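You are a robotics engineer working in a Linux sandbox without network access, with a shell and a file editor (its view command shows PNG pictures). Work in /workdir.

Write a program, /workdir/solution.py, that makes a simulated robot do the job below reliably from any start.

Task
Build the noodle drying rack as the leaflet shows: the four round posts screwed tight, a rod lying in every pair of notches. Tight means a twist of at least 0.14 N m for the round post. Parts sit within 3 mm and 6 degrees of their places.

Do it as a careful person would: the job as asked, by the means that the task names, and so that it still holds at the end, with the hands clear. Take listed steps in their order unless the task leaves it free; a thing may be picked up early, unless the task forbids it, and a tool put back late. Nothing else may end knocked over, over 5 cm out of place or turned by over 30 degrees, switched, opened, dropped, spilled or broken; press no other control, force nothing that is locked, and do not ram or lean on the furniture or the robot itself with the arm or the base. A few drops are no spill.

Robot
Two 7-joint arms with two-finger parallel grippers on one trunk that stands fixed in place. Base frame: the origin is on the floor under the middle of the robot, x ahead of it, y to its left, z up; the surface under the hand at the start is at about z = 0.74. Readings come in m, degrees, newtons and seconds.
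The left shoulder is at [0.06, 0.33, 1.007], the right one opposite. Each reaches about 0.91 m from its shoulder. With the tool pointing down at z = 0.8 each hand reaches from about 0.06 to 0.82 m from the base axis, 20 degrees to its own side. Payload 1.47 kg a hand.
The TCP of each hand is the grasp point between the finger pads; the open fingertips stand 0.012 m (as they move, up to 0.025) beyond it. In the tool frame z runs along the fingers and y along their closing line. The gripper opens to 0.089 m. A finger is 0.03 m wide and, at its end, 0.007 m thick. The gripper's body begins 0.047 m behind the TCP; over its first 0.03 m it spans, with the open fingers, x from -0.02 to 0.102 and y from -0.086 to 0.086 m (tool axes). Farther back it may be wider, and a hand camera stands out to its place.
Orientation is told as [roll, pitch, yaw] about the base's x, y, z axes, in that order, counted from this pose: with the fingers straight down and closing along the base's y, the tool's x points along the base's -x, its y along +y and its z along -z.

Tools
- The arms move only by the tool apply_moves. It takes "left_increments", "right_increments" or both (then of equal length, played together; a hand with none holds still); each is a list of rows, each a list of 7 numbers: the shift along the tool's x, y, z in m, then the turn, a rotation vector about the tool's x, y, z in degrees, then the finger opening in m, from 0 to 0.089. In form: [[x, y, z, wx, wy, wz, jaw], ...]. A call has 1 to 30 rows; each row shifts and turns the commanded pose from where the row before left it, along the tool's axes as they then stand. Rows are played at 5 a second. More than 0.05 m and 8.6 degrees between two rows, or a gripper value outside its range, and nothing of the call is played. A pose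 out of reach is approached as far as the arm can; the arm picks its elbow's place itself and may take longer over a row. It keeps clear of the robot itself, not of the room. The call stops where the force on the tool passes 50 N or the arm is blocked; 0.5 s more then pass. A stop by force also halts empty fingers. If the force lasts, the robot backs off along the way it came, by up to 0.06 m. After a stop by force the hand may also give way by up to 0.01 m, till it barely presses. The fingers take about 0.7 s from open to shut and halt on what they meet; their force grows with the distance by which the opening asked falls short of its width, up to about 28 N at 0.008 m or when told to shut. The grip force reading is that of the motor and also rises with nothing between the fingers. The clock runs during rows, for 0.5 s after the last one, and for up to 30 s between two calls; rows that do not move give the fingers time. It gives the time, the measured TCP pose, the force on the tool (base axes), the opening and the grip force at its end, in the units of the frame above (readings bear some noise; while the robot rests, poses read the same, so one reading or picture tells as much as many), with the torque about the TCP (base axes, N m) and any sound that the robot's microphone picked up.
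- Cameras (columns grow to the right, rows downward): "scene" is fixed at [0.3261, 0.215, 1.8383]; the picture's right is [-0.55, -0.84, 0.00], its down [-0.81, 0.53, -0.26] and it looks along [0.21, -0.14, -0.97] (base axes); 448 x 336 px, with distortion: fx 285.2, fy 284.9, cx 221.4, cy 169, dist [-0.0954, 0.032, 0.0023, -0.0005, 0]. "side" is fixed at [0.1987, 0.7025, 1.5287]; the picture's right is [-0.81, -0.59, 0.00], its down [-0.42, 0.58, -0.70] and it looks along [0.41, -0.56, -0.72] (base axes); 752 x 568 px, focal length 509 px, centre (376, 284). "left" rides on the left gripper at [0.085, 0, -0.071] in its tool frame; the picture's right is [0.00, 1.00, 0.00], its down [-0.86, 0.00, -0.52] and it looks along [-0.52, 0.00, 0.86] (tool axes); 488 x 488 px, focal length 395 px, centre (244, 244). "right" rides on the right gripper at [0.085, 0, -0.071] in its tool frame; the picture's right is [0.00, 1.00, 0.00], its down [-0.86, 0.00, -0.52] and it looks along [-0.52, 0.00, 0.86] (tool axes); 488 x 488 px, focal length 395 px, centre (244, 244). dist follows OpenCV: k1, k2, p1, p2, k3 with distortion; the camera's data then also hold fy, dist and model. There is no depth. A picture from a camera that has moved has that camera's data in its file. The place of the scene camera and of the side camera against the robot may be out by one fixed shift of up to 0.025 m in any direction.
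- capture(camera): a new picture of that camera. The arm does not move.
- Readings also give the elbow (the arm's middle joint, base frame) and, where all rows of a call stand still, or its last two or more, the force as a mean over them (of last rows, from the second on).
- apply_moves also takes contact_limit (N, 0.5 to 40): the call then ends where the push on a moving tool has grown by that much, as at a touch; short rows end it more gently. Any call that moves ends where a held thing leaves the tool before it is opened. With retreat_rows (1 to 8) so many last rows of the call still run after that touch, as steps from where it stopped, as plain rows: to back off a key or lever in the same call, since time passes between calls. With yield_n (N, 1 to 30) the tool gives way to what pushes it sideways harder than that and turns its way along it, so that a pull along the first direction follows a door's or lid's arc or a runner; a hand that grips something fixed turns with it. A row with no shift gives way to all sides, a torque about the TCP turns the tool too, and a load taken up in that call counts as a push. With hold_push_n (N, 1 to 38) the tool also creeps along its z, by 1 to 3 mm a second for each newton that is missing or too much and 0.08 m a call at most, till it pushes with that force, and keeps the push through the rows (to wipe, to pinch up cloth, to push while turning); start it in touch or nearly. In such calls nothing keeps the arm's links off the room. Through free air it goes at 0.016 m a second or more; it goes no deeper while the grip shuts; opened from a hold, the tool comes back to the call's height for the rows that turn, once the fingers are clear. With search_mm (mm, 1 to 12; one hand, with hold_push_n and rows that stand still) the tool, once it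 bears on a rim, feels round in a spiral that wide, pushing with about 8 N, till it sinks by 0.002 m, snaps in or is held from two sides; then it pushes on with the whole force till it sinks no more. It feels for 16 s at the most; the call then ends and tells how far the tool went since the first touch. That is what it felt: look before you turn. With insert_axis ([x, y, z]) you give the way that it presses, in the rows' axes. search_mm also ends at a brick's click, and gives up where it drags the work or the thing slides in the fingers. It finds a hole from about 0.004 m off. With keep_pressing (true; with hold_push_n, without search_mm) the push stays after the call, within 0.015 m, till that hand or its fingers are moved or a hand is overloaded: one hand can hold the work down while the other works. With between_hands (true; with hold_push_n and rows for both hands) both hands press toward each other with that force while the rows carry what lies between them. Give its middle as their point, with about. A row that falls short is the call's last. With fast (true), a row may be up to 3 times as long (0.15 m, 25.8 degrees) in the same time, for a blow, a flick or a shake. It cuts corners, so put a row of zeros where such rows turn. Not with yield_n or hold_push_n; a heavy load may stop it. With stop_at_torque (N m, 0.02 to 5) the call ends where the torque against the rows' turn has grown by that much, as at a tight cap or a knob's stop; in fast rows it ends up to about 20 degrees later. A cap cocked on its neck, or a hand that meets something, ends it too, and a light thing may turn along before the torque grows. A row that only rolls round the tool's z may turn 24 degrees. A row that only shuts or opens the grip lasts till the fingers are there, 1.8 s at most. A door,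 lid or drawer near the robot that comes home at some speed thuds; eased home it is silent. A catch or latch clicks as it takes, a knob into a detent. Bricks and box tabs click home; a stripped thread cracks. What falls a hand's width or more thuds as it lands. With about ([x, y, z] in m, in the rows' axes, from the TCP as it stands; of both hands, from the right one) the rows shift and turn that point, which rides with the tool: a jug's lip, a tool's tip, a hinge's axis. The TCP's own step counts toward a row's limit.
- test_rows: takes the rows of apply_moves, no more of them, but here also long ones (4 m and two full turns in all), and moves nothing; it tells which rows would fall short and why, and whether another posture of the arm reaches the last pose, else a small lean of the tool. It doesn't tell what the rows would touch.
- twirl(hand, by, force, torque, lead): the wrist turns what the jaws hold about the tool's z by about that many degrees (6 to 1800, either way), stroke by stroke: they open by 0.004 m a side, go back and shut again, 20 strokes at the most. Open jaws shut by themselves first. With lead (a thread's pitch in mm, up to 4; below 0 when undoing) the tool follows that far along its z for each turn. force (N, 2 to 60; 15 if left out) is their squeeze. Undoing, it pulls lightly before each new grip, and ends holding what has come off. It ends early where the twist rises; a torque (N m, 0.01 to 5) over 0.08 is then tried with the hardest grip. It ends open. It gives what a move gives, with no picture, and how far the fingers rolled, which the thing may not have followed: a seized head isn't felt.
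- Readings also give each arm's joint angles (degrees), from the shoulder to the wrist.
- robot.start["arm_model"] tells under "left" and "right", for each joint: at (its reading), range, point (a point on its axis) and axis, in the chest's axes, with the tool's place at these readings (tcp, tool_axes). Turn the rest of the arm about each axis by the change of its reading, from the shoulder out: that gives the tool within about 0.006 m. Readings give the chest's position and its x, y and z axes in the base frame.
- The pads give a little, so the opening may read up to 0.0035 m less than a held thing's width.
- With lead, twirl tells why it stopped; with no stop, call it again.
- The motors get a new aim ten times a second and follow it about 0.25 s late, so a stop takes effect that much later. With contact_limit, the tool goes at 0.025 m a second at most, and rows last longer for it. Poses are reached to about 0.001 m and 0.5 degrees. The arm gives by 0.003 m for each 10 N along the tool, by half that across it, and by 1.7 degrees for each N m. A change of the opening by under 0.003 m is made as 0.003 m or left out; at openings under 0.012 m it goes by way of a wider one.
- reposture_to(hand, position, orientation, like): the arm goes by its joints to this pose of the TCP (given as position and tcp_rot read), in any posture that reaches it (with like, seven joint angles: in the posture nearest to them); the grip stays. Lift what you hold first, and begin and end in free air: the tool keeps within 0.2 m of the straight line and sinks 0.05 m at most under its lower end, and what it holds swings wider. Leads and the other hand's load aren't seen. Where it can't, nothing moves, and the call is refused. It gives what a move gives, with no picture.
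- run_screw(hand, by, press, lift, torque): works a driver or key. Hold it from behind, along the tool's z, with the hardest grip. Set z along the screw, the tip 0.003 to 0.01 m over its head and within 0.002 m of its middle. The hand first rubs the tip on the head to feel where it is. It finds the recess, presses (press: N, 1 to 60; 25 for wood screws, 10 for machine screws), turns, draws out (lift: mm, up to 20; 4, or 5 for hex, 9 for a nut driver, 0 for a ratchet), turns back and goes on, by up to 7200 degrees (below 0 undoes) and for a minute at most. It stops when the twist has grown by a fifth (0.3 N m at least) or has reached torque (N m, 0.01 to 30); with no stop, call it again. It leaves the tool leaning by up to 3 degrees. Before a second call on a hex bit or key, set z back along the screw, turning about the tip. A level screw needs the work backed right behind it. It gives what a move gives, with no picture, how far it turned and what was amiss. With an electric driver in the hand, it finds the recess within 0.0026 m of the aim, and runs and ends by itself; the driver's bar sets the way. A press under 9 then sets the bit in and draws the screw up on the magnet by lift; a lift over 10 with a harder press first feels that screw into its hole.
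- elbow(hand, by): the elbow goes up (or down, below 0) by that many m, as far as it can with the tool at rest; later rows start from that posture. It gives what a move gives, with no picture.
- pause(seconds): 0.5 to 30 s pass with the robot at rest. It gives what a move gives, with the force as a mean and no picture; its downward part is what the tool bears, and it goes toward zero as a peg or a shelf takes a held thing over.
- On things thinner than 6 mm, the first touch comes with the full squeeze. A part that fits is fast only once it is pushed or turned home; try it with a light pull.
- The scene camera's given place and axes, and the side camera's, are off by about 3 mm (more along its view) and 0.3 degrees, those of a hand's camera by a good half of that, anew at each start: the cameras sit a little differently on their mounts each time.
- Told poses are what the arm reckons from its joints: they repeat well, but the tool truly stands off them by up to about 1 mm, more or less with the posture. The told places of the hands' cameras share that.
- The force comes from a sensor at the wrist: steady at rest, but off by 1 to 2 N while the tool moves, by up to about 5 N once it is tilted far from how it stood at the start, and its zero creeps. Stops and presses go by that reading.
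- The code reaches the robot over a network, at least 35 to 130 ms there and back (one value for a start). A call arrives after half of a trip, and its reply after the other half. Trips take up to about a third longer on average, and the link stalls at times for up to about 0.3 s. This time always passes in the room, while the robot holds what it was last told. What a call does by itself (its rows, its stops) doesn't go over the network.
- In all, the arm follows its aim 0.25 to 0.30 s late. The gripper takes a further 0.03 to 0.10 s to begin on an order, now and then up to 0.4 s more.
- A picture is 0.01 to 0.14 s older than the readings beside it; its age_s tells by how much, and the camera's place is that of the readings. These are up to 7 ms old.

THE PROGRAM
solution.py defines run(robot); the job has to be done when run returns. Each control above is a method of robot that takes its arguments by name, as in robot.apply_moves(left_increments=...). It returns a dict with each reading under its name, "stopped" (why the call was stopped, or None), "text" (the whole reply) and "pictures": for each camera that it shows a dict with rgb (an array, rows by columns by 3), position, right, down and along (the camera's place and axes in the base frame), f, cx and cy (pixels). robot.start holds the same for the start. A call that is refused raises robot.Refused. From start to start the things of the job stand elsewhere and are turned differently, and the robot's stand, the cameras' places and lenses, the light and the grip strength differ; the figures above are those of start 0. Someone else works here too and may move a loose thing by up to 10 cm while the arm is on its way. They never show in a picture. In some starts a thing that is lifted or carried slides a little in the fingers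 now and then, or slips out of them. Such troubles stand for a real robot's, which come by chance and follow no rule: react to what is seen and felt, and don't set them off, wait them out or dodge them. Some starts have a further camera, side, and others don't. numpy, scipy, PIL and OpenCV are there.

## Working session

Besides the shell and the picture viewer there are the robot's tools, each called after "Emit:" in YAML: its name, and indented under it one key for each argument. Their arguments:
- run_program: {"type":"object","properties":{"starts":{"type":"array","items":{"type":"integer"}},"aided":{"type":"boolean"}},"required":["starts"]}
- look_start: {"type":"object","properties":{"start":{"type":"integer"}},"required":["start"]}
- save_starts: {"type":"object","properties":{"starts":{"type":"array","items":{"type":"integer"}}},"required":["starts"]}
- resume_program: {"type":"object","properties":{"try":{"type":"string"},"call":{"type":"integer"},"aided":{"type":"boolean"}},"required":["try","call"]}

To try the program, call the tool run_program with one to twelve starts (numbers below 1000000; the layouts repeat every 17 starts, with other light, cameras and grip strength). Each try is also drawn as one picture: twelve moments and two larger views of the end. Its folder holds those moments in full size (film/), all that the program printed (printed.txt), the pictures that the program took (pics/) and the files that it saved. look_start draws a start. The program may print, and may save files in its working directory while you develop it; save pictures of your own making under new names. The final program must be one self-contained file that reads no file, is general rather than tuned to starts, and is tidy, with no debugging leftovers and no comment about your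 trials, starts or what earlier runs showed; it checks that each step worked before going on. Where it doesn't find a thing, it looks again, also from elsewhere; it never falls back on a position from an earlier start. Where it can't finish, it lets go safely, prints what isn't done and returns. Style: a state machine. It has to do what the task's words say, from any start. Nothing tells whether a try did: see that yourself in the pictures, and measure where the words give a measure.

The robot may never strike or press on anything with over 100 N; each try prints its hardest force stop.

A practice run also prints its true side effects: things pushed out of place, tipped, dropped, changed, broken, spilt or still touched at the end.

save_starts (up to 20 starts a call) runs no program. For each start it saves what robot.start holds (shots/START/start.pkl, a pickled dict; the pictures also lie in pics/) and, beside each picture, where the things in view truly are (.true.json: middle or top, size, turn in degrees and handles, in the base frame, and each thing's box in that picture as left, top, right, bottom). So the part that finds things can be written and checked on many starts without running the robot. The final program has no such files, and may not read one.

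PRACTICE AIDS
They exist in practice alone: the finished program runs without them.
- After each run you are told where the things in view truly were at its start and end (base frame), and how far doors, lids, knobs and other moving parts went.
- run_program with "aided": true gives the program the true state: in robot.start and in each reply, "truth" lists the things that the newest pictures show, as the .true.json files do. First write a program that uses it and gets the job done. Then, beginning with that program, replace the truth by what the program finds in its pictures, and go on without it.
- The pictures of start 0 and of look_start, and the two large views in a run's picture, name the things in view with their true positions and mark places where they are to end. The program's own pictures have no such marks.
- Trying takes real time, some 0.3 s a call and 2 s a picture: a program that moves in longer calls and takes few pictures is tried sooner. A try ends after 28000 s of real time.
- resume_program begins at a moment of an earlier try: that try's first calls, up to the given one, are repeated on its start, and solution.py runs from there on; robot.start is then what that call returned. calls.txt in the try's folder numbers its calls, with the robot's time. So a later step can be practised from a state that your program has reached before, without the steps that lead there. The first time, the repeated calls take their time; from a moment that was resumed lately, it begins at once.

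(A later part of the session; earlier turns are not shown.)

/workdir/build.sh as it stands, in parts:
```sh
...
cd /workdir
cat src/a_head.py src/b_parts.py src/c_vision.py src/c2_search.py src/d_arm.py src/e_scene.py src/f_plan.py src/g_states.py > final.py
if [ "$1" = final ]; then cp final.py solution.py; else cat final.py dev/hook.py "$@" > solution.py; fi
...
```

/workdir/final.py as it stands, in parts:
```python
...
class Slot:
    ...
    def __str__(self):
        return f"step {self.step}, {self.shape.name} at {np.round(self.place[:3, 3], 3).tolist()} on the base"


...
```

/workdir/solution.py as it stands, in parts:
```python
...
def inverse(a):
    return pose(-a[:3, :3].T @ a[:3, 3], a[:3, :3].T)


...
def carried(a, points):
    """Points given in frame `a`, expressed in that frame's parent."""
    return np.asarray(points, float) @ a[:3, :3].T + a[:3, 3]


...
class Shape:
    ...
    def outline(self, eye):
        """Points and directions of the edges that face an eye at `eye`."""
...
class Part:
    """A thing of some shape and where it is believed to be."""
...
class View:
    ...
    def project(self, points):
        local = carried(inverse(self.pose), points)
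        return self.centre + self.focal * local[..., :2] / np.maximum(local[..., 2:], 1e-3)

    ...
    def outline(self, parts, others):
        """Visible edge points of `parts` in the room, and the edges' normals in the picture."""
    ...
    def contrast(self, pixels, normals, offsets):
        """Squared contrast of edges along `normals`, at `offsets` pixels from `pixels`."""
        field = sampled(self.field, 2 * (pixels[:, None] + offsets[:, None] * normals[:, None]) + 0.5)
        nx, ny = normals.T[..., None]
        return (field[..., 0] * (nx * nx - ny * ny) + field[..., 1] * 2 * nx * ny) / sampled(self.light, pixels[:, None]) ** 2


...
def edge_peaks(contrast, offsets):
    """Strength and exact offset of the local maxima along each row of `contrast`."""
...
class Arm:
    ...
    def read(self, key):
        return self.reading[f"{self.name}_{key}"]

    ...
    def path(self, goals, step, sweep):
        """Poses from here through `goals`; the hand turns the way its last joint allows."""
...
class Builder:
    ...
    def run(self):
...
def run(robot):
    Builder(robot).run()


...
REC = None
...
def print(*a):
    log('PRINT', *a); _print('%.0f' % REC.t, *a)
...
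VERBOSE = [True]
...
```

```bash
cd /workdir && sed -n 95,457p runs/016_start0/log.txt | cut -c1-200 | grep -v "capture" | sed -e 's/ on the base//' -e 's/stopped in row \([0-9]*\) (.* hand): the force on.*/TOUCH \1/' | awk 'NR<=260'
```

```text
  61   149.9     l 4 p [0.3528, 0.1033, 1.0468] [-0.1, 27.9, 162.1] F [0.3, -0.2, -0.6] T [0.01, 0.0, 0.01] w 0.0889   
  63   152.2     l 4 p [0.4783, 0.1023, 1.0479] [0.2, 28.1, 166.4] F [0.3, 0.1, -0.3] T [-0.02, 0.01, -0.01] w 0.0889   
  65   154.6     l 4 p [0.4815, -0.0219, 1.0477] [-0.2, 28.0, 161.0] F [0.2, -0.1, -0.8] T [-0.01, -0.03, 0.0] w 0.0889   
  66   154.6       fit base 1 views 4 score 0.88 1111 at [0.482 0.042 0.766] d [ 1.3 -0.3  0. ] [ 0.   0.  -0.6]
  66   154.6       fit base 1 views 4 score 0.46 1035 at [0.48  0.074 0.766] d [ 0.3 -0.1  0. ] [ 0.   0.  -0.6]
  66   154.6       fit base 1 views 4 score 0.44 1109 at [0.486 0.01  0.766] d [ 0.4 -0.5  0. ] [ 0.   0.  -0.6]
  66   154.6       fit base 1 views 4 score 0.44 1120 at [0.484 0.026 0.766] d [0.8 1.  0. ] [ 0.   0.  -0.6]
  66   154.6       fit base 1 views 4 score 0.45 1083 at [0.482 0.058 0.766] d [-0.  -1.6  0. ] [ 0.   0.  -0.5]
  66   154.6       fit base 1 views 4 score 0.23 1015 at [0.49  0.09  0.766] d [-0.5  0.8  0. ] [0.  0.  0.2]
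  66   154.6       fit base 1 views 4 score 0.88 1111 at [0.4833 0.0417 0.753 ] d [ 0.  -0.  -0.1] [ 0.  0. -0.]
  66   154.6 SHIFT_BASE left 
  66   154.6 CHOOSE left 
  67   154.6 APPROACH left step 2, square post at [-0.125, -0.085, 0.0]
  67   154.6     plan right [ 0.6423 -0.1894  0.8217] cost 2.9 lean [ 0.0023 -0.1961] [-0.2837 -0.0269] grip [0.0004 0.     0.093 ] detour False
  68   161.8     l 15 p [0.3634, 0.4702, 1.1095] [5.1, 13.9, -159.8] F [0.2, -0.4, -0.7] T [0.05, 0.01, 0.02] w 0.0889   
  69   165.8     r 13 p [0.6407, -0.1878, 0.9266] [0.2, 0.2, -179.4] F [-0.2, 0.0, 0.2] T [0.0, -0.03, 0.01] w 0.0367   
  70   165.8       fit square post 1 views 1 score 0.71 105 at [ 0.6423 -0.1894  0.8217] d [-0.5  0.  -0.6] [-0.   0.1 -0.5]
  70   165.8 GRASP right step 2, square post at [-0.125, -0.085, 0.0]
  71   167.8     r 2 p [0.6411, -0.189, 0.9148] [0.3, -0.5, -179.3] F [0.0, -0.3, 0.1] T [0.05, -0.01, 0.01] w 0.0367   
  72   171.6     r 16 p [0.6423, -0.1893, 0.8559] [0.2, 0.2, 179.7] F [0.0, -0.4, 0.2] T [0.06, 0.0, 0.01] w 0.0367 {'contact_limit': 4.0}  
  73   171.6       fit square post 1 views 1 score 0.73 99 at [ 0.6418 -0.1894  0.8211] d [-0.8  0.2 -0.8] [ 0.  -0.1 -0.1]
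  74   172.8     r 1 p [0.6423, -0.1892, 0.8562] [0.2, 0.2, 179.7] F [0.0, -0.2, 0.3] T [0.04, 0.0, 0.01] w 0.022   
  75   174.1     r 3 p [0.6417, -0.1891, 0.8902] [0.2, 0.2, 179.7] F [-0.1, -0.6, -0.1] T [0.09, -0.01, 0.0] w 0.022   
  75   174.1 CARRY right step 2, square post at [-0.125, -0.085, 0.0]
  76   175.7     r 5 p [0.5853, -0.1149, 0.9098] [-0.2, -0.3, -175.0] F [0.0, -0.6, -0.3] T [0.08, -0.01, 0.0] w 0.022   
  77   175.7       fit base 1 views 1 score 0.67 108 at [ 0.5798 -0.0747  0.7659] d [-0.2  0.1 -0.1] [0.  0.  0.4]
  77   175.7       fit square post 1 views 1 score 0.78 67 at [ 0.5852 -0.1149  0.8958] d [-0.6  0.1 -0.3] [0.1 0.  0. ]
  77   175.7       fit square post 1 views 1 score 0.80 67 at [ 0.5852 -0.1149  0.8958] d [-1.3  0.  -0.8] [ 0.1 -0.3  0. ]
  77   175.7 SEAT right step 2, square post at [-0.125, -0.085, 0.0]
  78   178.3     r 9 p [0.5823, -0.0746, 0.8798] [0.2, -0.5, -174.4] F [-0.3, -0.5, 0.1] T [0.1, -0.05, 0.0] w 0.022   
  79   179.1     r 1 p [0.5825, -0.0745, 0.8803] [0.2, -0.4, -174.4] F [-0.3, -0.5, -0.1] T [0.09, -0.04, 0.0] w 0.022   
  80   181.0     r 13 p [0.5834, -0.0746, 0.8735] [0.2, -0.4, -174.4] F [-0.2, -0.4, 0.5] T [0.06, -0.01, 0.01] w 0.022 {'contact_limit': 4.0} TOUCH 7
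  81   188.7     r 5 p [0.5796, -0.0714, 0.8597] [1.6, 0.2, -174.4] F [-0.6, -0.5, 1.3] T [0.07, 0.07, 0.0] w 0.022 {'hold_push_n': 8, 'search_mm': 3, 'insert_axis': [0.006981260297961553, -0.00349056
  82   190.1     r 3 p [0.5796, -0.0715, 0.8597] [1.6, 0.2, -174.4] F [-0.1, -0.4, 0.2] T [0.06, -0.01, 0.0] w 0.0367   
  83   191.5     r 4 p [0.5798, -0.0712, 0.8907] [1.5, 0.3, -174.4] F [0.2, -0.1, 0.1] T [0.03, 0.03, 0.01] w 0.0367   
  84   193.0     r 4 p [0.5793, -0.0711, 0.9346] [1.5, 0.2, -174.4] F [-0.1, -0.2, 0.0] T [0.03, -0.02, 0.01] w 0.0367   
  84   193.0 CHECK right step 2, square post at [-0.125, -0.085, 0.0]
  85   193.0       fit square post 1 views 1 score 0.78 93 at [ 0.5796 -0.0747  0.8243] d [-0.7  0.6 -0.6] [-0.2  0.2 -0.5]
  85   193.0 CHOOSE right step 2, square post at [-0.125, -0.085, 0.0]
  86   193.0 APPROACH right step 2, square post at [0.125, -0.085, 0.0]
  86   193.0     plan right [ 0.6423 -0.2494  0.8222] cost 4.9 lean [8.0029 0.0296] [7.6822 0.7802] grip [-0.0106  0.      0.0923] detour False
  87   195.1     r 6 p [0.6404, -0.2488, 0.9265] [0.0, 7.8, -178.0] F [-0.7, -0.1, 0.0] T [0.02, -0.1, 0.01] w 0.0367   
  88   195.1       fit square post 1 views 1 score 0.69 103 at [ 0.6423 -0.2494  0.8222] d [-0.  -0.7 -0.6] [-0.2 -0.  -1.7]
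  88   195.1 GRASP right step 2, square post at [0.125, -0.085, 0.0]
  89   196.3     r 2 p [0.641, -0.2504, 0.9158] [0.3, 8.2, -180.0] F [0.1, 0.0, 0.3] T [0.02, 0.02, 0.02] w 0.0367   
  90   200.1     r 16 p [0.6401, -0.2497, 0.856] [0.8, 7.9, -179.9] F [0.0, -0.7, 0.3] T [0.1, 0.0, 0.01] w 0.0367 {'contact_limit': 4.0}  
  91   200.1       fit square post 1 views 1 score 0.72 105 at [ 0.6423 -0.2501  0.8216] d [-1.1  1.  -1.5] [0.3 0.3 0.3]
  92   201.3     r 1 p [0.64, -0.2497, 0.8556] [0.7, 7.9, -179.9] F [-0.1, -0.4, 0.3] T [0.09, -0.01, 0.01] w 0.022   
  93   202.5     r 3 p [0.6394, -0.2503, 0.8907] [0.7, 7.9, -179.9] F [-0.1, -0.3, -0.6] T [0.06, 0.0, 0.01] w 0.022   
  93   202.5 CARRY right step 2, square post at [0.125, -0.085, 0.0]
  94   206.6     r 17 p [0.5988, -0.0575, 1.0096] [0.8, 7.9, -177.1] F [-0.3, -0.3, -0.5] T [0.04, -0.06, 0.01] w 0.022   
  95   210.6     r 17 p [0.5583, 0.1337, 0.9094] [0.3, 8.0, -174.5] F [-0.1, -0.5, 0.1] T [0.08, -0.01, 0.01] w 0.022   
  96   210.6       fit base 2 views 1 score 0.78 125 at [0.5544 0.1741 0.7658] d [ 1.6  0.2 -0.2] [ 0.   0.  -0.4]
  96   210.6       fit square post 1 views 1 score 0.71 70 at [0.5602 0.1338 0.8955] d [ 0.  -0.5 -0.9] [ 0.1 -0.1 -0. ]
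  96   210.6       fit square post 1 views 1 score 0.75 69 at [0.5602 0.1338 0.8955] d [-1.2 -0.6 -2. ] [ 0.2 -0.8  0. ]
  96   210.6 SEAT right step 2, square post at [0.125, -0.085, 0.0]
  97   213.2     r 9 p [0.5559, 0.1745, 0.8804] [0.7, 6.9, -174.7] F [-0.2, -0.4, -0.1] T [0.07, -0.03, 0.01] w 0.022   
  98   214.1     r 1 p [0.5559, 0.1745, 0.8802] [0.7, 6.9, -174.6] F [-0.1, -0.3, -0.2] T [0.05, -0.02, 0.01] w 0.022   
  99   214.9     r 1 p [0.5569, 0.1737, 0.8812] [0.7, 6.9, -174.6] F [0.0, -0.4, -0.2] T [0.06, 0.0, 0.01] w 0.022   
 100   215.7     r 1 p [0.5571, 0.1748, 0.8809] [0.7, 6.9, -174.6] F [-0.1, -0.2, 0.2] T [0.05, -0.01, 0.01] w 0.022   
 101   216.5     r 1 p [0.557, 0.1747, 0.8808] [0.7, 6.9, -174.6] F [-0.1, -0.4, 0.1] T [0.06, 0.0, 0.01] w 0.022   
 102   220.0     r 13 p [0.5559, 0.1743, 0.8598] [0.7, 6.9, -174.6] F [-0.9, -0.3, 0.5] T [0.09, -0.02, 0.02] w 0.022 {'contact_limit': 4.0} TOUCH 13
 103   221.4     r 3 p [0.556, 0.1743, 0.8598] [0.7, 6.9, -174.6] F [-0.3, -0.3, 0.4] T [0.05, -0.04, 0.01] w 0.0367   
 104   222.8     r 4 p [0.552, 0.1752, 0.8892] [0.7, 6.9, -174.6] F [-0.7, -0.6, -0.1] T [0.1, -0.12, 0.02] w 0.0367   
 105   224.2     r 4 p [0.5524, 0.174, 0.9338] [0.7, 6.8, -174.6] F [-0.3, -0.5, -0.2] T [0.09, -0.04, 0.01] w 0.0367   
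 105   224.2 CHECK right step 2, square post at [0.125, -0.085, 0.0]
 106   224.2       fit square post 1 views 1 score 0.73 93 at [0.556  0.1743 0.8241] d [-0.2  0.1 -0.4] [-0.1  0.1 -0.4]
 106   224.2 CHOOSE right step 2, square post at [0.125, -0.085, 0.0]
 107   224.2 APPROACH right step 2, square post at [0.125, 0.085, 0.0]
 107   224.2     plan right [ 0.6423 -0.3091  0.822 ] cost 3.5 lean [-0.0052  0.1716] [ 0.0399 -0.4203] grip [0.0006 0.     0.093 ] detour False
 108   228.3     r 15 p [0.6395, -0.31, 0.9282] [0.0, 0.3, -178.5] F [-0.2, -0.3, 0.2] T [0.04, -0.04, 0.01] w 0.0367   
 109   228.3       fit square post 1 views 1 score 0.69 105 at [ 0.6423 -0.3091  0.822 ] d [-0.4  0.2 -0.7] [-0.2  0.3 -1.4]
 109   228.3 GRASP right step 2, square post at [0.125, 0.085, 0.0]
 110   229.5     r 2 p [0.643, -0.3074, 0.9167] [0.1, -0.4, -179.9] F [0.2, -0.4, 0.3] T [0.06, 0.01, 0.01] w 0.0367   
 111   233.3     r 16 p [0.641, -0.3089, 0.8554] [-0.3, -0.2, -179.4] F [-0.4, -0.1, 0.3] T [0.03, -0.06, 0.0] w 0.0367 {'contact_limit': 4.0}  
 112   233.3       fit square post 1 views 1 score 0.74 99 at [ 0.642  -0.3089  0.8213] d [-0.7 -0.2 -0.9] [-0.2 -0.2 -0.3]
 113   234.5     r 1 p [0.642, -0.3094, 0.8559] [-0.3, -0.2, -179.4] F [-0.2, 0.1, 1.0] T [0.01, -0.02, 0.0] w 0.022   
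 114   235.7     r 3 p [0.6413, -0.3089, 0.891] [-0.3, -0.2, -179.4] F [0.0, -0.2, -0.6] T [0.04, -0.01, 0.0] w 0.022   
 114   235.7 CARRY right step 2, square post at [0.125, 0.085, 0.0]
 115   240.6     r 21 p [0.4945, -0.0765, 1.0079] [0.0, -0.3, -131.8] F [0.0, -0.1, 0.0] T [0.03, -0.01, 0.0] w 0.022   
 116   245.3     r 20 p [0.3479, 0.1555, 0.9081] [-0.6, -0.6, -84.2] F [0.1, -0.3, 0.1] T [0.06, 0.0, 0.01] w 0.022   
 117   245.3       fit base 3 views 1 score 0.69 105 at [0.3867 0.1582 0.7656] d [ 0.8 -0.4  0.1] [0.  0.  0.2]
 117   245.3       fit square post 1 views 1 score 0.51 66 at [0.3478 0.1553 0.8941] d [-0.4 -0.4  0. ] [ 0.1 -0.3  0. ]
 117   245.3       fit square post 1 views 1 score 0.68 80 at [0.3478 0.1553 0.8941] d [ -0.4  -0.6 -12.4] [ 0.9 -0.3 -0. ]
 117   245.3 SEAT right step 2, square post at [0.125, 0.085, 0.0]
 118   247.9     r 9 p [0.3886, 0.1597, 0.8908] [-0.8, -1.2, -84.1] F [0.0, -0.2, 0.0] T [0.04, 0.0, 0.0] w 0.022   
 119   248.7     r 1 p [0.3887, 0.1597, 0.8912] [-0.8, -1.1, -84.1] F [0.0, -0.3, -0.3] T [0.05, 0.0, 0.0] w 0.022   
 120   249.5     r 1 p [0.3883, 0.1587, 0.8909] [-0.8, -1.1, -84.1] F [-0.1, -0.1, -0.2] T [0.03, -0.02, 0.0] w 0.022   
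 121   250.3     r 1 p [0.3883, 0.1587, 0.8907] [-0.8, -1.1, -84.1] F [0.0, -0.2, 0.0] T [0.04, 0.0, 0.0] w 0.022   
 122   251.2     r 1 p [0.3872, 0.1594, 0.8919] [-0.8, -1.1, -84.1] F [0.1, -0.3, -0.3] T [0.06, 0.0, 0.0] w 0.022   
 123   254.3     r 13 p [0.3878, 0.159, 0.8724] [-0.8, -1.2, -84.1] F [0.0, -0.5, 0.5] T [0.04, -0.02, 0.0] w 0.022 {'contact_limit': 4.0} TOUCH 13
 124   255.8     r 3 p [0.3879, 0.159, 0.8724] [-0.8, -1.2, -84.1] F [-0.1, -0.3, 0.4] T [0.05, -0.01, -0.01] w 0.0367   
 125   257.2     r 4 p [0.3879, 0.1601, 0.9031] [-0.7, -1.1, -84.1] F [0.1, -0.6, 0.0] T [0.08, 0.03, 0.0] w 0.0367   
 126   258.9     r 4 p [0.388, 0.1605, 0.9479] [-1.0, -1.4, -84.0] F [-0.2, -0.2, 0.2] T [0.04, -0.03, 0.0] w 0.0367   
 126   258.9 CHECK right step 2, square post at [0.125, 0.085, 0.0]
 127   258.9       fit square post 1 views 1 score 0.67 93 at [0.3875 0.1578 0.8242] d [-0.3 -0.2 -0.1] [-0.1 -0.1 -0.1]
 127   258.9 CHOOSE right step 2, square post at [0.125, 0.085, 0.0]
 128   258.9 APPROACH right step 2, square post at [-0.125, 0.085, 0.0]
 128   258.9     plan right [ 0.6425 -0.3692  0.8219] cost 3.5 lean [-0.0003 -0.2083] [-0.3939 -0.0385] grip [0.0005 0.     0.093 ] detour False
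 129   263.2     r 17 p [0.6438, -0.3687, 0.9273] [0.0, 0.1, 180.0] F [0.2, -0.5, 0.5] T [0.08, 0.02, 0.0] w 0.0367   
 130   263.2       fit square post 1 views 1 score 0.71 104 at [ 0.6425 -0.3692  0.8219] d [-0.6 -0.4 -0.7] [-0.   0.4  0.2]
 130   263.2 GRASP right step 2, square post at [-0.125, 0.085, 0.0]
 131   264.4     r 2 p [0.6415, -0.3699, 0.9155] [0.6, -0.1, 180.0] F [-0.2, 0.0, 0.2] T [0.01, -0.03, 0.0] w 0.0367   
 132   268.2     r 16 p [0.6422, -0.3687, 0.8551] [0.3, -0.6, 180.0] F [-0.1, -0.2, 0.3] T [0.04, -0.01, 0.01] w 0.0367 {'contact_limit': 4.0}  
 133   268.2       fit square post 1 views 1 score 0.71 98 at [ 0.6419 -0.3696  0.8212] d [-0.3  0.3 -0.9] [ 0.  -0.   0.1]
 134   269.4     r 1 p [0.6424, -0.3688, 0.8555] [0.0, -1.0, 180.0] F [-0.3, -0.5, 0.8] T [0.05, -0.03, 0.0] w 0.022   
 135   270.6     r 3 p [0.6417, -0.3687, 0.8898] [0.0, -0.8, -180.0] F [0.1, -0.2, -0.6] T [0.03, 0.01, 0.01] w 0.022   
 135   270.6 CARRY right step 2, square post at [-0.125, 0.085, 0.0]
 136   273.4     r 30 p [0.5907, -0.3159, 1.0093] [0.1, -0.5, -178.9] F [-0.1, -0.2, 0.2] T [0.04, -0.01, 0.0] w 0.0  stopped in row 11 (right hand): the held thing left the tool; the commanded pose i
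 136   273.4 PRINT stopped while trying to bring it over its place and look at both: stopped in row 11 (right hand): the held thing left the tool; the commanded pose is now the measured one
 136   273.4 RECOVER right step 2, square post at [-0.125, 0.085, 0.0]
 137   274.4     r 2 p [0.5908, -0.3159, 1.0093] [0.0, -0.6, -178.9] F [0.0, -0.3, 0.3] T [0.06, 0.01, 0.0] w 0.0   
 137   274.4 PRINT a square post slipped out of the fingers
 138   275.6     r 1 p [0.5908, -0.3159, 1.0093] [0.0, -0.6, -178.9] F [-0.1, -0.3, 0.1] T [0.06, 0.0, 0.0] w 0.0367   
 139   277.4     r 6 p [0.5901, -0.316, 1.0792] [0.0, -0.6, -178.9] F [0.1, -0.3, 0.3] T [0.05, 0.0, 0.0] w 0.0367   
 139   277.4 SURVEY right step 2, square post at [-0.125, 0.085, 0.0]
 140   279.5     r 6 p [0.4226, -0.4209, 1.0864] [-0.1, 28.0, 173.4] F [-0.1, -0.6, 0.2] T [0.09, 0.0, 0.06] w 0.0889   
 142   281.4     r 6 p [0.632, -0.4224, 1.09] [0.4, 28.2, 175.6] F [0.0, -0.7, 0.6] T [0.12, 0.03, 0.05] w 0.0889   
 144   283.4     r 6 p [0.6312, -0.2303, 1.0867] [0.3, 27.9, -175.2] F [0.0, -0.7, 0.0] T [0.09, -0.02, 0.03] w 0.0889   
 146   285.4     r 6 p [0.4215, -0.2317, 1.0874] [-0.3, 28.0, -173.0] F [-0.1, -0.6, 0.0] T [0.09, -0.01, 0.05] w 0.0889   
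 148   287.4     r 6 p [0.4239, -0.0389, 1.0884] [0.1, 27.8, -161.5] F [0.2, -0.6, 0.4] T [0.08, 0.05, 0.04] w 0.0889   
 150   289.5     r 6 p [0.6326, -0.0348, 1.0862] [-0.1, 28.1, -166.3] F [-0.1, -0.6, -0.3] T [0.09, -0.02, 0.04] w 0.0889   
 152   293.2     r 15 p [0.3595, -0.4695, 1.1108] [-5.5, 14.4, 159.1] F [-0.2, -0.4, -0.2] T [0.08, -0.03, 0.02] w 0.0889   
 153   294.5     l 3 p [0.4225, 0.4858, 1.087] [0.1, 27.8, -169.1] F [1.0, 0.2, -0.3] T [-0.01, 0.08, 0.01] w 0.0889   
 155   296.5     l 6 p [0.6319, 0.4899, 1.0894] [0.0, 28.0, -172.3] F [1.2, 0.7, -0.5] T [-0.08, 0.1, -0.05] w 0.0889   
 157   298.6     l 6 p [0.6324, 0.2956, 1.0864] [0.0, 28.0, 178.3] F [1.0, 0.2, -0.5] T [-0.02, 0.1, -0.02] w 0.0889   
 159   300.7     l 7 p [0.4212, 0.2954, 1.086] [-0.2, 28.3, 177.7] F [1.1, 0.1, -0.5] T [0.0, 0.11, -0.02] w 0.0889   
 161   302.8     l 6 p [0.4222, 0.1048, 1.0879] [0.0, 27.9, 164.4] F [1.0, 0.4, -0.4] T [-0.05, 0.09, -0.04] w 0.0889   
 163   305.7     l 7 p [0.6322, 0.1026, 1.0882] [0.4, 28.1, 169.7] F [1.1, 0.0, -0.5] T [-0.01, 0.11, -0.02] w 0.0889   
 164   305.7       fit base 4 views 12 score 0.64 3486 at [0.4843 0.0417 0.7527] d [-0.7 -0.2  0.2] [ 0.   0.  -0.2]
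 165   310.5     l 9 p [0.3523, -0.0061, 1.1024] [-0.1, 27.8, 156.5] F [0.9, 0.0, -0.6] T [0.0, 0.08, -0.03] w 0.0889   
 167   312.9     l 4 p [0.3495, 0.1174, 1.1043] [-0.3, 28.3, 162.8] F [1.2, 0.3, -0.2] T [-0.04, 0.13, -0.04] w 0.0889   
 169   314.6     l 4 p [0.477, 0.1142, 1.1019] [0.2, 27.8, 167.0] F [0.9, 0.3, -0.6] T [-0.05, 0.08, -0.03] w 0.0889   
 171   317.1     l 4 p [0.4775, -0.0078, 1.1032] [0.1, 28.0, 161.4] F [1.1, 0.2, -0.5] T [-0.03, 0.1, -0.03] w 0.0889   
 172   317.1       fit base 4 views 16 score 0.67 5532 at [0.4835 0.0415 0.7529] d [ 0.   0.1 -0. ] [ 0.  0. -0.]
 172   317.1       fit square post 1 views 16 score 0.68 599 at [0.3871 0.158  0.8244] d [-0.5  0.5 -0. ] [0.3 0.1 0.5]
 172   317.1       fit square post 1 views 16 score 0.63 1069 at [0.5564 0.1741 0.8244] d [ 0.3 -0.3  0.6] [ 0.2 -0.1 -0.8]
 172   317.1       fit square post 1 views 16 score 0.63 1070 at [0.5566 0.1738 0.825 ] d [0. 0. 0.] [ 0.   0.  -0.4]
 172   317.1       fit square post 1 views 16 score 0.63 1069 at [0.5567 0.1738 0.825 ] d [-0.  0.  0.] [ 0. -0. -0.]
 172   317.1       fit square post 1 views 16 score 0.63 1069 at [0.5567 0.1738 0.825 ] d [ 0.  0. -0.] [-0. -0. -0.]
 172   317.1       fit square post 1 views 16 score 0.66 926 at [ 0.58   -0.0748  0.8244] d [ 0.1  0.1 -0.1] [0.1 0.  0.5]
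 172   317.1       fit rail 1 views 16 score 0.78 2484 at [ 0.4477 -0.2497  0.7596] d [-0.3 -0.1 -0.6] [ 0.2  0.  -0. ]
 172   317.1       fit rail 1 views 16 score 0.76 3023 at [ 0.4477 -0.1897  0.76  ] d [-0.3 -0.3 -1.1] [-0.9 -0.2 -0. ]
 172   317.1       fit rail 1 views 16 score 0.74 2028 at [ 0.4479 -0.3095  0.7594] d [-0.5 -0.3 -0.4] [-0.4  0.2  0. ]
 172   317.1       fit rail 1 views 16 score 0.76 1620 at [ 0.448  -0.3696  0.7598] d [-0.6 -0.3 -1.1] [-0.7 -0.  -0. ]
 172   317.1       fit rod 1 views 16 score 0.70 1104 at [0.5035 0.3442 0.7633] d [ 0.2 -0.  -0.2] [ 0.  0. -0.]
 172   317.1       fit rod 1 views 16 score 0.70 1103 at [0.5037 0.3442 0.7632] d [ 0. -0. -0.] [0. 0. 0.]
 172   317.1       fit rod 1 views 16 score 0.67 830 at [0.5035 0.4081 0.7635] d [ 0.1 -0.1 -1.2] [ 0.   0.4 -0. ]
 172   317.1       fit rod 1 views 16 score 0.67 830 at [0.5037 0.4081 0.7623] d [ 0.  0. -0.] [0. 0. 0.]
 172   317.1       fit rod 1 views 16 score 0.66 925 at [0.5035 0.3762 0.7633] d [ 0.3 -0.1 -0.3] [ 0.   0.3 -0.1]
 172   317.1       fit rod 1 views 16 score 0.66 925 at [0.5038 0.3761 0.763 ] d [ 0. -0. -0.] [0. 0. 0.]
 172   317.1       fit rod 1 views 16 score 0.66 926 at [0.5038 0.3761 0.763 ] d [ 0.  0. -0.] [0. 0. 0.]
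 172   317.1       fit rod 1 views 16 score 0.66 925 at [0.5038 0.3761 0.763 ] d [ 0. -0.  0.] [-0. -0. -0.]
 172   317.1       fit rod 1 views 16 score 0.66 827 at [0.5035 0.4401 0.7636] d [ 0.1  0.  -1.3] [-0.   0.3 -0. ]
 172   317.1       fit rod 1 views 16 score 0.66 827 at [0.5036 0.4401 0.7623] d [-0.  0. -0.] [0. 0. 0.]
 172   317.1       fit rod 1 views 16 score 0.66 827 at [0.5036 0.4401 0.7623] d [ 0.  0. -0.] [0. 0. 0.]
 172   317.1       fit rod 1 views 16 score 0.66 827 at [0.5036 0.4401 0.7623] d [ 0.  0. -0.] [0. 0. 0.]
 172   317.1       fit rod 1 views 16 score 0.72 1443 at [0.5036 0.2802 0.7632] d [ 0.2  0.2 -0.6] [ 0.  -0.1 -0. ]
 172   317.1       fit rod 1 views 16 score 0.72 1443 at [0.5038 0.2804 0.7626] d [ 0.  0. -0.] [0. 0. 0.]
 172   317.1       fit rod 1 views 16 score 0.68 1180 at [0.5036 0.3122 0.7629] d [-0. -0. -0.] [-0.   0.2 -0. ]
 172   317.1       fit rod 1 views 16 score 0.68 1180 at [0.5036 0.3122 0.7629] d [ 0.  0. -0.] [0. 0. 0.]
 172   317.1       fit rod 1 views 16 score 0.63 709 at [0.5032 0.472  0.7627] d [ 1.3  0.1 -0.2] [ 0.  -0.  -0.1]
 172   317.1       fit rod 1 views 16 score 0.63 709 at [0.5044 0.4721 0.7625] d [ 0.  0. -0.] [0. 0. 0.]
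 172   317.1       fit rod 1 views 16 score 0.63 709 at [0.5045 0.4721 0.7625] d [ 0.  0. -0.] [0. 0. 0.]
 172   317.1       fit rod 1 views 16 score 0.63 709 at [0.5045 0.4721 0.7625] d [ 0.  0. -0.] [ 0.  0. -0.]
 172   317.1       fit rod 1 views 16 score 0.71 1542 at [0.5035 0.2483 0.7625] d [ 0.1 -0.1  0.2] [ 0.   0.1 -0. ]
 172   317.1       fit rod 1 views 16 score 0.71 1542 at [0.5036 0.2482 0.7627] d [ 0.  0. -0.] [0. 0. 0.]
 172   317.1       fit round post 1 views 16 score 0.80 382 at [ 0.5896 -0.2493  0.8116] d [-0.3 -0.1 -0.2] [0.1 0.1 0. ]
 172   317.1       fit round post 1 views 16 score 0.76 370 at [ 0.5895 -0.3093  0.8117] d [-0.3 -0.1 -0.6] [-0.1 -0.  -0. ]
 172   317.1       fit round post 1 views 16 score 0.77 459 at [ 0.5895 -0.1893  0.812 ] d [ 0.1 -0.2 -0.6] [-0.1  0.1 -0. ]
 172   317.1       fit round post 1 views 16 score 0.76 322 at [ 0.5897 -0.3693  0.8125] d [-0.1 -0.3 -1.1] [-0.2 -0.1 -0. ]
 172   317.1       found square post [ 0.6166 -0.3414  0.8205] axis [-0.0057  0.0037  1.    ] x [0.9999 0.0111 0.0056] 0.66
 172   317.1       searched square post [0.747] 8s
 172   317.1 SHIFT_BASE left step 2, square post at [-0.125, 0.085, 0.0]
 172   317.1 CHOOSE left step 2, square post at [-0.125, 0.085, 0.0]
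 173   317.1     test_rows right hand would fall short: row 3, 4 (row 3: the arm would meet the other arm; short by 0.035 m and 1.0 degrees; no clear posture reaches the last pose from here; it does w
 174   317.1     test_rows right hand would fall short: row 3, 4 (row 3: the arm would meet the other arm; short by 0.031 m and 0.0 degrees; another posture of the arm reaches the last pose)
 175   317.1     test_rows right hand would fall short: row 4, 5 (row 4: the arm would meet the other arm; short by 0.037 m and 11.0 degrees; no clear posture reaches the last pose from here; it does 
 176   317.1 APPROACH left step 2, square post at [-0.125, 0.085, 0.0]
 176   317.1     plan right [ 0.6166 -0.3414  0.8205] cost 4.4 lean [ 8.0019 -0.128 ] [7.6442 0.7241] grip [-0.0106  0.      0.0923] detour False
 177   336.9     l 15 p [0.3618, 0.4703, 1.1118] [5.2, 14.1, -159.2] F [1.1, 0.0, -0.4] T [0.01, 0.14, 0.01] w 0.0889   
 178   339.9     r 10 p [0.6146, -0.3411, 0.9235] [0.2, 7.7, -179.4] F [0.1, -0.3, 0.0] T [0.06, 0.02, 0.01] w 0.0364   
 179   339.9       fit square post 1 views 1 score 0.68 103 at [ 0.6166 -0.3414  0.8205] d [-0.3  0.1 -0.5] [0.2 0.  0.2]
 179   339.9 GRASP right step 2, square post at [-0.125, 0.085, 0.0]
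 180   340.9     r 1 p [0.6139, -0.3425, 0.9144] [-0.2, 8.2, -179.0] F [0.1, -0.5, 0.3] T [0.08, 0.02, 0.02] w 0.0364   
 181   344.8     r 16 p [0.614, -0.3406, 0.8544] [-0.1, 7.9, -179.3] F [0.1, -0.5, 0.2] T [0.09, 0.02, 0.02] w 0.0364 {'contact_limit': 4.0}  
 182   344.8       fit square post 1 views 1 score 0.69 102 at [ 0.6164 -0.3413  0.82  ] d [-0.8  0.3 -0.4] [-0.  -0.1 -0.4]
 183   346.0     r 1 p [0.6139, -0.3406, 0.8543] [-0.1, 7.9, -179.3] F [0.1, -0.5, 0.4] T [0.07, 0.02, 0.02] w 0.022   
 184   347.2     r 3 p [0.6133, -0.3408, 0.8896] [-0.1, 7.9, -179.3] F [0.1, -0.5, -0.2] T [0.08, 0.01, 0.01] w 0.022   
 184   347.2 CARRY right step 2, square post at [-0.125, 0.085, 0.0]
 185   351.1     r 16 p [0.51, -0.1954, 1.0069] [0.2, 7.5, -176.7] F [0.0, -0.5, -0.4] T [0.08, 0.0, 0.01] w 0.022   
 186   354.9     r 16 p [0.4068, -0.0503, 0.9069] [0.1, 7.5, -174.3] F [0.0, -0.4, -0.4] T [0.07, 0.02, 0.01] w 0.022   
 187   354.9       fit base 4 views 1 score 0.80 79 at [ 0.4107 -0.0908  0.7659] d [-0.   0.2 -0.1] [ 0.  0. -0.]
 187   354.9       fit square post 1 views 1 score 0.71 67 at [ 0.4086 -0.0501  0.893 ] d [-1.2  0.7 -0.7] [-0.3 -0.1  0.1]
 187   354.9       fit square post 1 views 1 score 0.70 68 at [ 0.4086 -0.0501  0.893 ] d [-2.1  0.5 -1.8] [-0.  -0.5  0.1]
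 187   354.9 SEAT right step 2, square post at [-0.125, 0.085, 0.0]
 188   357.5     r 9 p [0.4108, -0.0917, 0.8787] [-0.6, 7.4, -174.5] F [0.1, -0.2, 0.1] T [0.04, 0.03, 0.01] w 0.022   
 189   359.3     r 13 p [0.4094, -0.0912, 0.8704] [-0.6, 7.3, -174.4] F [-0.4, -0.2, -0.5] T [0.04, 0.05, 0.0] w 0.022 {'contact_limit': 4.0} TOUCH 6
 190   377.5     r 5 p [0.4086, -0.0924, 0.8571] [-0.8, 8.3, -174.2] F [0.9, 2.1, 5.9] T [0.17, -0.15, 0.04] w 0.022 {'hold_push_n': 8, 'search_mm': 3, 'insert_axis': [-0.1270646086013505, 0.010386904
 191   378.9     r 3 p [0.4048, -0.0945, 0.8522] [-0.4, 7.4, -174.2] F [0.4, -0.3, -0.1] T [0.05, 0.06, 0.01] w 0.0367   
 192   380.5     r 5 p [0.4048, -0.0934, 0.887] [-0.8, 8.1, -174.3] F [0.1, -0.4, 0.3] T [0.06, 0.01, 0.0] w 0.0367   
 193   381.9     r 4 p [0.4042, -0.0935, 0.9322] [-0.8, 8.2, -174.3] F [0.2, -0.1, 0.0] T [0.02, 0.03, 0.0] w 0.0367   
 193   381.9 CHECK right step 2, square post at [-0.125, 0.085, 0.0]
 194   381.9       fit square post 1 views 1 score 0.67 93 at [ 0.4107 -0.0907  0.8243] d [-0.7 -0.2 -0.6] [-0.1  0.4  0.3]
 194   381.9 CHOOSE right step 2, square post at [-0.125, 0.085, 0.0]
 194   381.9 INSPECT right step 2, square post at [-0.125, 0.085, 0.0]
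 195   383.9     r 6 p [0.3519, -0.0374, 1.1034] [-0.1, 28.0, -158.5] F [0.1, -0.6, 0.1] T [0.09, 0.03, 0.04] w 0.0889   
 197   385.6     r 4 p [0.3526, 0.0873, 1.1025] [0.2, 28.1, -153.5] F [-0.8, -0.5, -0.4] T [0.09, -0.1, 0.02] w 0.0889   
 199   387.6     r 4 p [0.4784, 0.0895, 1.103] [-0.1, 27.8, -158.4] F [0.3, -0.4, -0.1] T [0.07, 0.04, 0.04] w 0.0889   
 201   389.1     r 4 p [0.477, -0.0347, 1.1033] [-0.2, 28.3, -162.8] F [0.1, -0.6, -0.3] T [0.08, 0.01, 0.04] w 0.0889   
 202   389.1       fit base 5 views 4 score 0.64 2358 at [0.4836 0.0418 0.7528] d [ 0.6 -0.5  0.5] [0.  0.  0.1]
 202   389.1       fit square post 1 views 4 score 0.63 335 at [0.3877 0.1577 0.8248] d [-0.7  0.6 -0.2] [0.3 0.3 0.4]
 202   389.1       fit square post 1 views 4 score 0.63 335 at [0.387  0.1583 0.8246] d [-0. -0. -0.] [ 0.  -0.   0.7]
 202   389.1       fit square post 1 views 4 score 0.64 335 at [0.387  0.1583 0.8246] d [-0.1  0.1  0.1] [0.1 0.2 0. ]
 202   389.1       fit square post 1 views 4 score 0.64 335 at [0.3869 0.1583 0.8246] d [-0.  0.  0.] [0. 0. 0.]
 202   389.1       fit square post 1 views 4 score 0.54 345 at [0.5569 0.1738 0.8248] d [ 0.1 -0.  -0. ] [ 0.  -0.  -0.5]
 202   389.1       fit square post 1 views 4 score 0.55 344 at [0.557  0.1738 0.8247] d [ 0.  -0.1  0. ] [ 0.   0.  -0.9]
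 202   389.1       fit square post 1 views 4 score 0.54 345 at [0.557  0.1738 0.8247] d [-0.  -0.1 -0. ] [-0.1  0.  -0.1]
 202   389.1       fit square post 1 views 4 score 0.55 345 at [0.557  0.1738 0.8247] d [-0. -0.  0.] [-0.1  0.  -0. ]
 202   389.1       fit square post 1 views 4 score 0.69 347 at [ 0.4115 -0.0912  0.8248] d [0.2 0.  1.3] [-0.2  0.1  0.1]
 202   389.1       fit square post 1 views 4 score 0.57 375 at [ 0.5807 -0.075   0.8248] d [-0.2  0.2 -0.7] [ 0.2 -0.1  0.2]
 202   389.1       fit square post 1 views 4 score 0.57 376 at [ 0.5805 -0.0749  0.824 ] d [ 0.  -0.  -0.1] [-0.  -0.   0.3]
 202   389.1       fit square post 1 views 4 score 0.57 377 at [ 0.5805 -0.0749  0.824 ] d [ 0.   0.  -0.1] [ 0.1  0.  -0.1]
 202   389.1       fit square post 1 views 4 score 0.57 377 at [ 0.5805 -0.0749  0.824 ] d [ 0.   0.  -0.1] [ 0.1  0.  -0. ]
 202   389.1 CHOOSE right step 2, square post at [-0.125, 0.085, 0.0]
 203   389.1 APPROACH right step 3, rail at [0.125, 0.0, 0.095]
 203   389.1     plan right [ 0.4474 -0.19    0.7589] cost 2.1 lean [ 0.0009 -0.684 ] [-0.1357 -0.013 ] grip [ 0.     -0.      0.0272] detour False
 204   392.8     r 9 p [0.447, -0.1902, 0.845] [1.0, -0.2, -179.9] F [0.2, -0.3, 0.3] T [0.07, 0.04, -0.01] w 0.0347   
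 205   392.8       fit rail 1 views 1 score 0.73 348 at [ 0.4474 -0.19    0.7589] d [-0.5  0.2 -0.1] [ 0.2  0.3 -0. ]
 205   392.8       fit rail 1 views 1 score 0.65 290 at [ 0.4808 -0.1898  0.7588] d [-0.1  0.  -0.2] [0.1 0.2 0. ]
 205   392.8       fit rail 1 views 1 score 0.44 332 at [ 0.4638 -0.1898  0.7588] d [ 0.7  0.  -0. ] [0.1 0.2 0. ]
 205   392.8       fit rail 1 views 1 score 0.44 352 at [ 0.4298 -0.1898  0.7589] d [ 0.6  0.  -0.2] [0.1 0.1 0.1]
 205   392.8       fit rail 1 views 1 score 0.54 364 at [ 0.4128 -0.1898  0.7589] d [-0.1  0.   0. ] [0.1 0.2 0. ]
 205   392.8 GRASP right step 3, rail at [0.125, 0.0, 0.095]
 206   394.2     r 2 p [0.4466, -0.1899, 0.8351] [0.3, -0.3, -180.0] F [0.3, 0.0, -0.1] T [0.02, 0.05, 0.0] w 0.0347   
 207   398.0     r 16 p [0.4473, -0.1899, 0.775] [0.7, -0.5, -180.0] F [0.3, -0.1, 0.2] T [0.03, 0.04, 0.0] w 0.0347 {'contact_limit': 4.0}  
 208   398.0       fit rail 1 views 1 score 0.73 253 at [ 0.4468 -0.1898  0.7588] d [-0.3  0.2  0.4] [0.2 0.1 0. ]
 208   398.0       fit rail 1 views 1 score 0.60 275 at [ 0.4805 -0.1895  0.7591] d [0. 0. 0.] [0.1 0.  0. ]
 208   398.0       fit rail 1 views 1 score 0.32 283 at [ 0.4635 -0.1895  0.7592] d [-0.3 -0.1 -0.8] [-0.  -0.1 -0.1]
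 208   398.0       fit rail 1 views 1 score 0.38 227 at [ 0.4295 -0.1896  0.7593] d [-0.1  0.  -0.6] [ 0.   0.  -0.1]
 208   398.0       fit rail 1 views 1 score 0.63 214 at [ 0.4125 -0.1896  0.7594] d [-0.2 -0.  -0.1] [0.1 0.1 0. ]
 209   399.4     r 1 p [0.4469, -0.19, 0.7746] [0.7, -0.5, -180.0] F [0.2, 0.2, 0.3] T [0.03, 0.03, 0.01] w 0.022   
 210   400.6     r 3 p [0.4463, -0.1898, 0.8096] [0.7, -0.4, -180.0] F [0.4, -0.2, -0.7] T [0.03, 0.06, 0.0] w 0.022   
 210   400.6 CARRY right step 3, rail at [0.125, 0.0, 0.095]
 211   406.5     r 26 p [0.5072, 0.1279, 0.9525] [0.3, -0.2, -174.8] F [0.3, -0.1, -0.2] T [0.03, 0.02, 0.01] w 0.022   
 212   406.5       fit base 5 views 1 score 0.56 149 at [0.4723 0.1658 0.8613] d [-0.9  0.1 -0.2] [0.  0.  0.1]
 212   406.5       fit rail 1 views 1 score 0.72 208 at [0.5072 0.1278 0.9385] d [-0.1 -0.1 -0.1] [-0.3  0.1 -0. ]
 212   406.5       fit rail 1 views 1 score 0.72 208 at [0.5072 0.1278 0.9385] d [-0.2 -0.1 -0.1] [-0.3  0.1 -0. ]
 212   406.5 SEAT right step 3, rail at [0.125, 0.0, 0.095]
 213   409.3     r 10 p [0.4714, 0.1651, 0.9201] [0.0, 0.0, -174.3] F [0.2, 0.0, -0.4] T [0.01, 0.02, 0.0] w 0.022   
 214   410.4     r 1 p [0.4715, 0.1658, 0.9203] [0.0, 0.0, -174.2] F [0.1, 0.3, -0.4] T [-0.01, 0.0, 0.0] w 0.022   
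 215   411.2     r 1 p [0.4715, 0.1657, 0.9209] [0.0, 0.0, -174.2] F [0.1, 0.0, -0.7] T [0.01, 0.0, 0.0] w 0.022   
 216   412.0     r 1 p [0.4724, 0.1652, 0.9206] [0.0, 0.0, -174.2] F [0.2, -0.3, -0.4] T [0.05, 0.02, 0.01] w 0.022   
 217   412.8     r 1 p [0.4712, 0.165, 0.9213] [0.0, 0.0, -174.2] F [-0.1, -0.1, -0.8] T [0.03, -0.02, -0.01] w 0.022   
 218   417.5     r 20 p [0.4717, 0.1655, 0.8876] [-0.1, -0.4, -174.2] F [0.1, 0.1, 0.5] T [0.01, 0.1, 0.0] w 0.022 {'contact_limit': 4.0} TOUCH 20
 219   418.9     r 3 p [0.4715, 0.1656, 0.8877] [0.2, 0.0, -174.2] F [0.2, 0.0, 0.1] T [0.01, 0.03, -0.01] w 0.0353   
 220   420.3     r 4 p [0.4714, 0.1648, 0.9177] [-0.2, -0.4, -174.2] F [0.3, 0.1, 0.1] T [-0.01, 0.03, -0.01] w 0.0353   
 221   421.7     r 4 p [0.472, 0.1648, 0.9626] [-0.2, -0.3, -174.3] F [0.4, 0.2, -0.3] T [-0.02, 0.06, 0.01] w 0.0353   
 221   421.7 CHECK right step 3, rail at [0.125, 0.0, 0.095]
 222   421.7       fit rail 1 views 1 score 0.77 345 at [0.4714 0.1658 0.8724] d [ 0.7 -0.2 -0.1] [-0.   0.2  0.3]
```

```bash
cd /workdir && cat > dev/replay.py <<'EOF'
"""Replays a recorded try offline: replay.load(folder, code) -> module, robot"""
import pickle, cv2, numpy as np, types, sys, os
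class Refused(Exception): pass
def unpack(r):
    if isinstance(r, str): return r
    out = dict(r)
    out['pictures'] = {c: {**{k: v for k, v in p.items() if k != 'png'}, 'rgb': cv2.imdecode(p['png'], 1)} for c, p in r['pictures'].items()}
    return out
class Fake:
    Refused = Refused
    def __init__(s, folder, upto=None):
        first, s.calls = pickle.load(open(folder + '/calls.pkl', 'rb'))
        s.start = unpack(first); s.i = 0; s.upto = upto or len(s.calls)
    def __getattr__(s, name):
        def call(**kw):
            if s.i >= s.upto: raise KeyboardInterrupt
            n, k, r = s.calls[s.i]
            if n != name:
                print('DIVERGED at', s.i, n, name); raise KeyboardInterrupt
            s.i += 1
            if isinstance(r, str): raise Refused(r)
            return unpack(r)
        return call
def module(path):
    m = types.ModuleType('sol'); sys.modules['sol'] = m
    exec(compile(open(path).read(), path, 'exec'), m.__dict__)
    return m
def load(folder, code=None, upto=None):
    return module(code or folder + '/solution.py'), Fake(folder, upto)
EOF
cat > dev/r1.py <<'EOF'
import sys; sys.path.insert(0,'dev')
from replay import *
m, robot = load('runs/016_start0', upto=580)
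rec=[]
f0=m.fit
def fit(parts, views, others, frame, spread, *a, **k):
    f=f0(parts,views,others,frame,spread,*a,**k)
    if f.score>0.55 and len(parts)==1 and m.VERBOSE[0]:
        part=m.Part(parts[0].shape,f.motion@parts[0].pose)
        for v in views:
            pts,nrm=v.outline([part],others)
            if len(pts)<20: continue
            px=v.project(pts); offs=np.arange(-4,4.1,.5)
            s,pl=m.edge_peaks(v.contrast(px,nrm,offs),offs)
            sup=s*np.exp(-0.5*(pl/1.2)**2); c=sup.argmax(1); r=np.arange(len(px))
            loc=m.carried(m.inverse(part.pose),pts)
            depth=m.carried(m.inverse(v.pose),pts)[:,2]
            rec.append(dict(name=part.shape.name,n=m.REC.n,nv=len(views),loc=loc,res=pl[r,c],w=sup[r,c],nrm=nrm,px=px,depth=depth,pose=part.pose,cam=v.pose,focal=v.focal,centre=v.centre))
    return f
m.fit=fit
m.run(robot,dump=False)
pickle.dump(rec,open('/tmp/rec.pkl','wb'))
EOF
time python3 dev/r1.py | tail -3
```

```text
987 step 4, rod at [0.0, 0.017, 0.117] on the base: out of place
987 step 4, rod at [0.0, -0.017, 0.117] on the base: out of place
sim 1016s real 93s cpu 141s calls 581 surveys 3 halts 2 shifts 1 twists [np.float64(0.21)]
real	1m33.751s
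user	2m20.522s
sys	0m0.908s
```

```bash
cd /workdir && cat > dev/r2.py <<'EOF'
import sys; sys.path.insert(0,'dev')
from replay import *
m=module('final.py')
np.set_printoptions(precision=2,suppress=True,linewidth=200)
rec=pickle.load(open('/tmp/rec.pkl','rb'))
def proj(r,loc):
    p=m.carried(m.inverse(r['cam'])@r['pose'],loc); return r['centre']+r['focal']*p[:,:2]/p[:,2:]
def basis(name,loc):
    x,y,z=loc.T; o=0*x
    if name=='square post':
        body=(np.maximum(abs(x),abs(y))>0.0105); ten=(z<0.0001)&~body; stud=~body&~ten
        ex=abs(x)>0.0105; ey=abs(y)>0.0105
        vert=ex&ey
        return {'vert':np.c_[np.sign(x)*vert,np.sign(y)*vert,o],
                'topw':np.c_[np.sign(x)*ex,np.sign(y)*ey,o]*(body&~vert&(z>0.09))[:,None],
                'botw':np.c_[np.sign(x)*ex,np.sign(y)*ey,o]*(body&~vert&(z<0.01))[:,None],
                'studr':np.c_[x,y,o]/0.003*stud[:,None],'studz':np.c_[o,o,(z>0.12)],
                'ten':np.c_[np.sign(x)*(abs(x)>.0069),np.sign(y)*(abs(y)>.0069),o]*ten[:,None]}
    if name=='round post':
        r=np.hypot(x,y); body=r>0.008
        return {'r':np.c_[x/r,y/r,o]*body[:,None],'topz':np.c_[o,o,body&(z>0.0939)],'pinr':np.c_[x/r,y/r,o]*~body[:,None],'pinz':np.c_[o,o,z>0.1179]}
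    if name=='rod':
        r=np.hypot(x,y); body=abs(z)<0.1415
        return {'r':np.c_[x/r,y/r,o]*body[:,None],'headr':np.c_[x/r,y/r,o]*~body[:,None],'len':np.c_[o,o,np.sign(z)*~body]}
    if name=='rail':
        ey=abs(y)>0.0105
        return {'w':np.c_[o,np.sign(y)*ey,o],'len':np.c_[o,o,np.sign(z)*(abs(z)>0.1015)],'top':np.c_[x>0.0249,o,o],'bot':np.c_[-1.0*(x<0.0001),o,o]}
for name in ('square post','round post','rod','rail'):
  for close in (True,False):
    A=[];B=[];W=[];groups=[]
    rs=[r for r in rec if r['name']==name and (r['nv']==1)==close]
    ids=sorted({(r['n'],tuple(r['pose'][:3,3].round(3))) for r in rs})
    for r in rs:
        b=basis(name,r['loc']); p0=proj(r,r['loc'])
        cols=[((proj(r,r['loc']+1e-4*d)-p0)*r['nrm']).sum(1)*10 for d in b.values()]
        g=ids.index((r['n'],tuple(r['pose'][:3,3].round(3))))
        P=np.zeros((len(p0),6*len(ids)))
        for k in range(3):
            P[:,6*g+k]=((proj(r,r['loc']+1e-4*np.eye(3)[k])-p0)*r['nrm']).sum(1)*10
            P[:,6*g+3+k]=((proj(r,r['loc']+1e-4*np.cross(np.eye(3)[k],r['loc']-[0,0,.05]))-p0)*r['nrm']).sum(1)*1e4*np.radians(1)
        A.append(np.c_[np.array(cols).T,P]);B.append(r['res']);W.append(r['w'])
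    if not A: continue
    A=np.vstack(A);B=np.concatenate(B);W=np.concatenate(W)
    reg=np.r_[np.full(len(b),0.01),np.full(A.shape[1]-len(b),0.3)]
    x=np.linalg.solve((A.T*W)@A+np.diag(reg),(A.T*W)@B)
    print(name,'close' if close else 'far',len(ids),{k:round(v,2) for k,v in zip(b,x)},'rms',np.sqrt(np.average(B**2,weights=W)).round(2),np.sqrt(np.average((B-A@x)**2,weights=W)).round(2))
EOF
python3 dev/r2.py
```

```text
square post close 20 {'vert': np.float64(-0.15), 'topw': np.float64(-0.1), 'botw': np.float64(0.0), 'studr': np.float64(-0.02), 'studz': np.float64(-0.05), 'ten': np.float64(-0.34)} rms 0.56 0.46
square post far 8 {'vert': np.float64(-0.3), 'topw': np.float64(-0.19), 'botw': np.float64(-0.22), 'studr': np.float64(-0.03), 'studz': np.float64(0.22), 'ten': np.float64(0.0)} rms 0.56 0.49
round post close 7 {'r': np.float64(-0.12), 'topz': np.float64(0.09), 'pinr': np.float64(-0.08), 'pinz': np.float64(-0.06)} rms 0.41 0.37
round post far 6 {'r': np.float64(-0.15), 'topz': np.float64(0.38), 'pinr': np.float64(-0.15), 'pinz': np.float64(-0.0)} rms 0.46 0.43
rod close 53 {'r': np.float64(-0.06), 'headr': np.float64(0.16), 'len': np.float64(-0.37)} rms 0.41 0.37
rod far 26 {'r': np.float64(-0.16), 'headr': np.float64(0.01), 'len': np.float64(-0.11)} rms 0.61 0.58
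rail close 18 {'w': np.float64(-0.04), 'len': np.float64(0.26), 'top': np.float64(0.14), 'bot': np.float64(-2.12)} rms 0.51 0.49
rail far 8 {'w': np.float64(-0.01), 'len': np.float64(0.03), 'top': np.float64(0.04), 'bot': np.float64(-1.4)} rms 0.51 0.49
```

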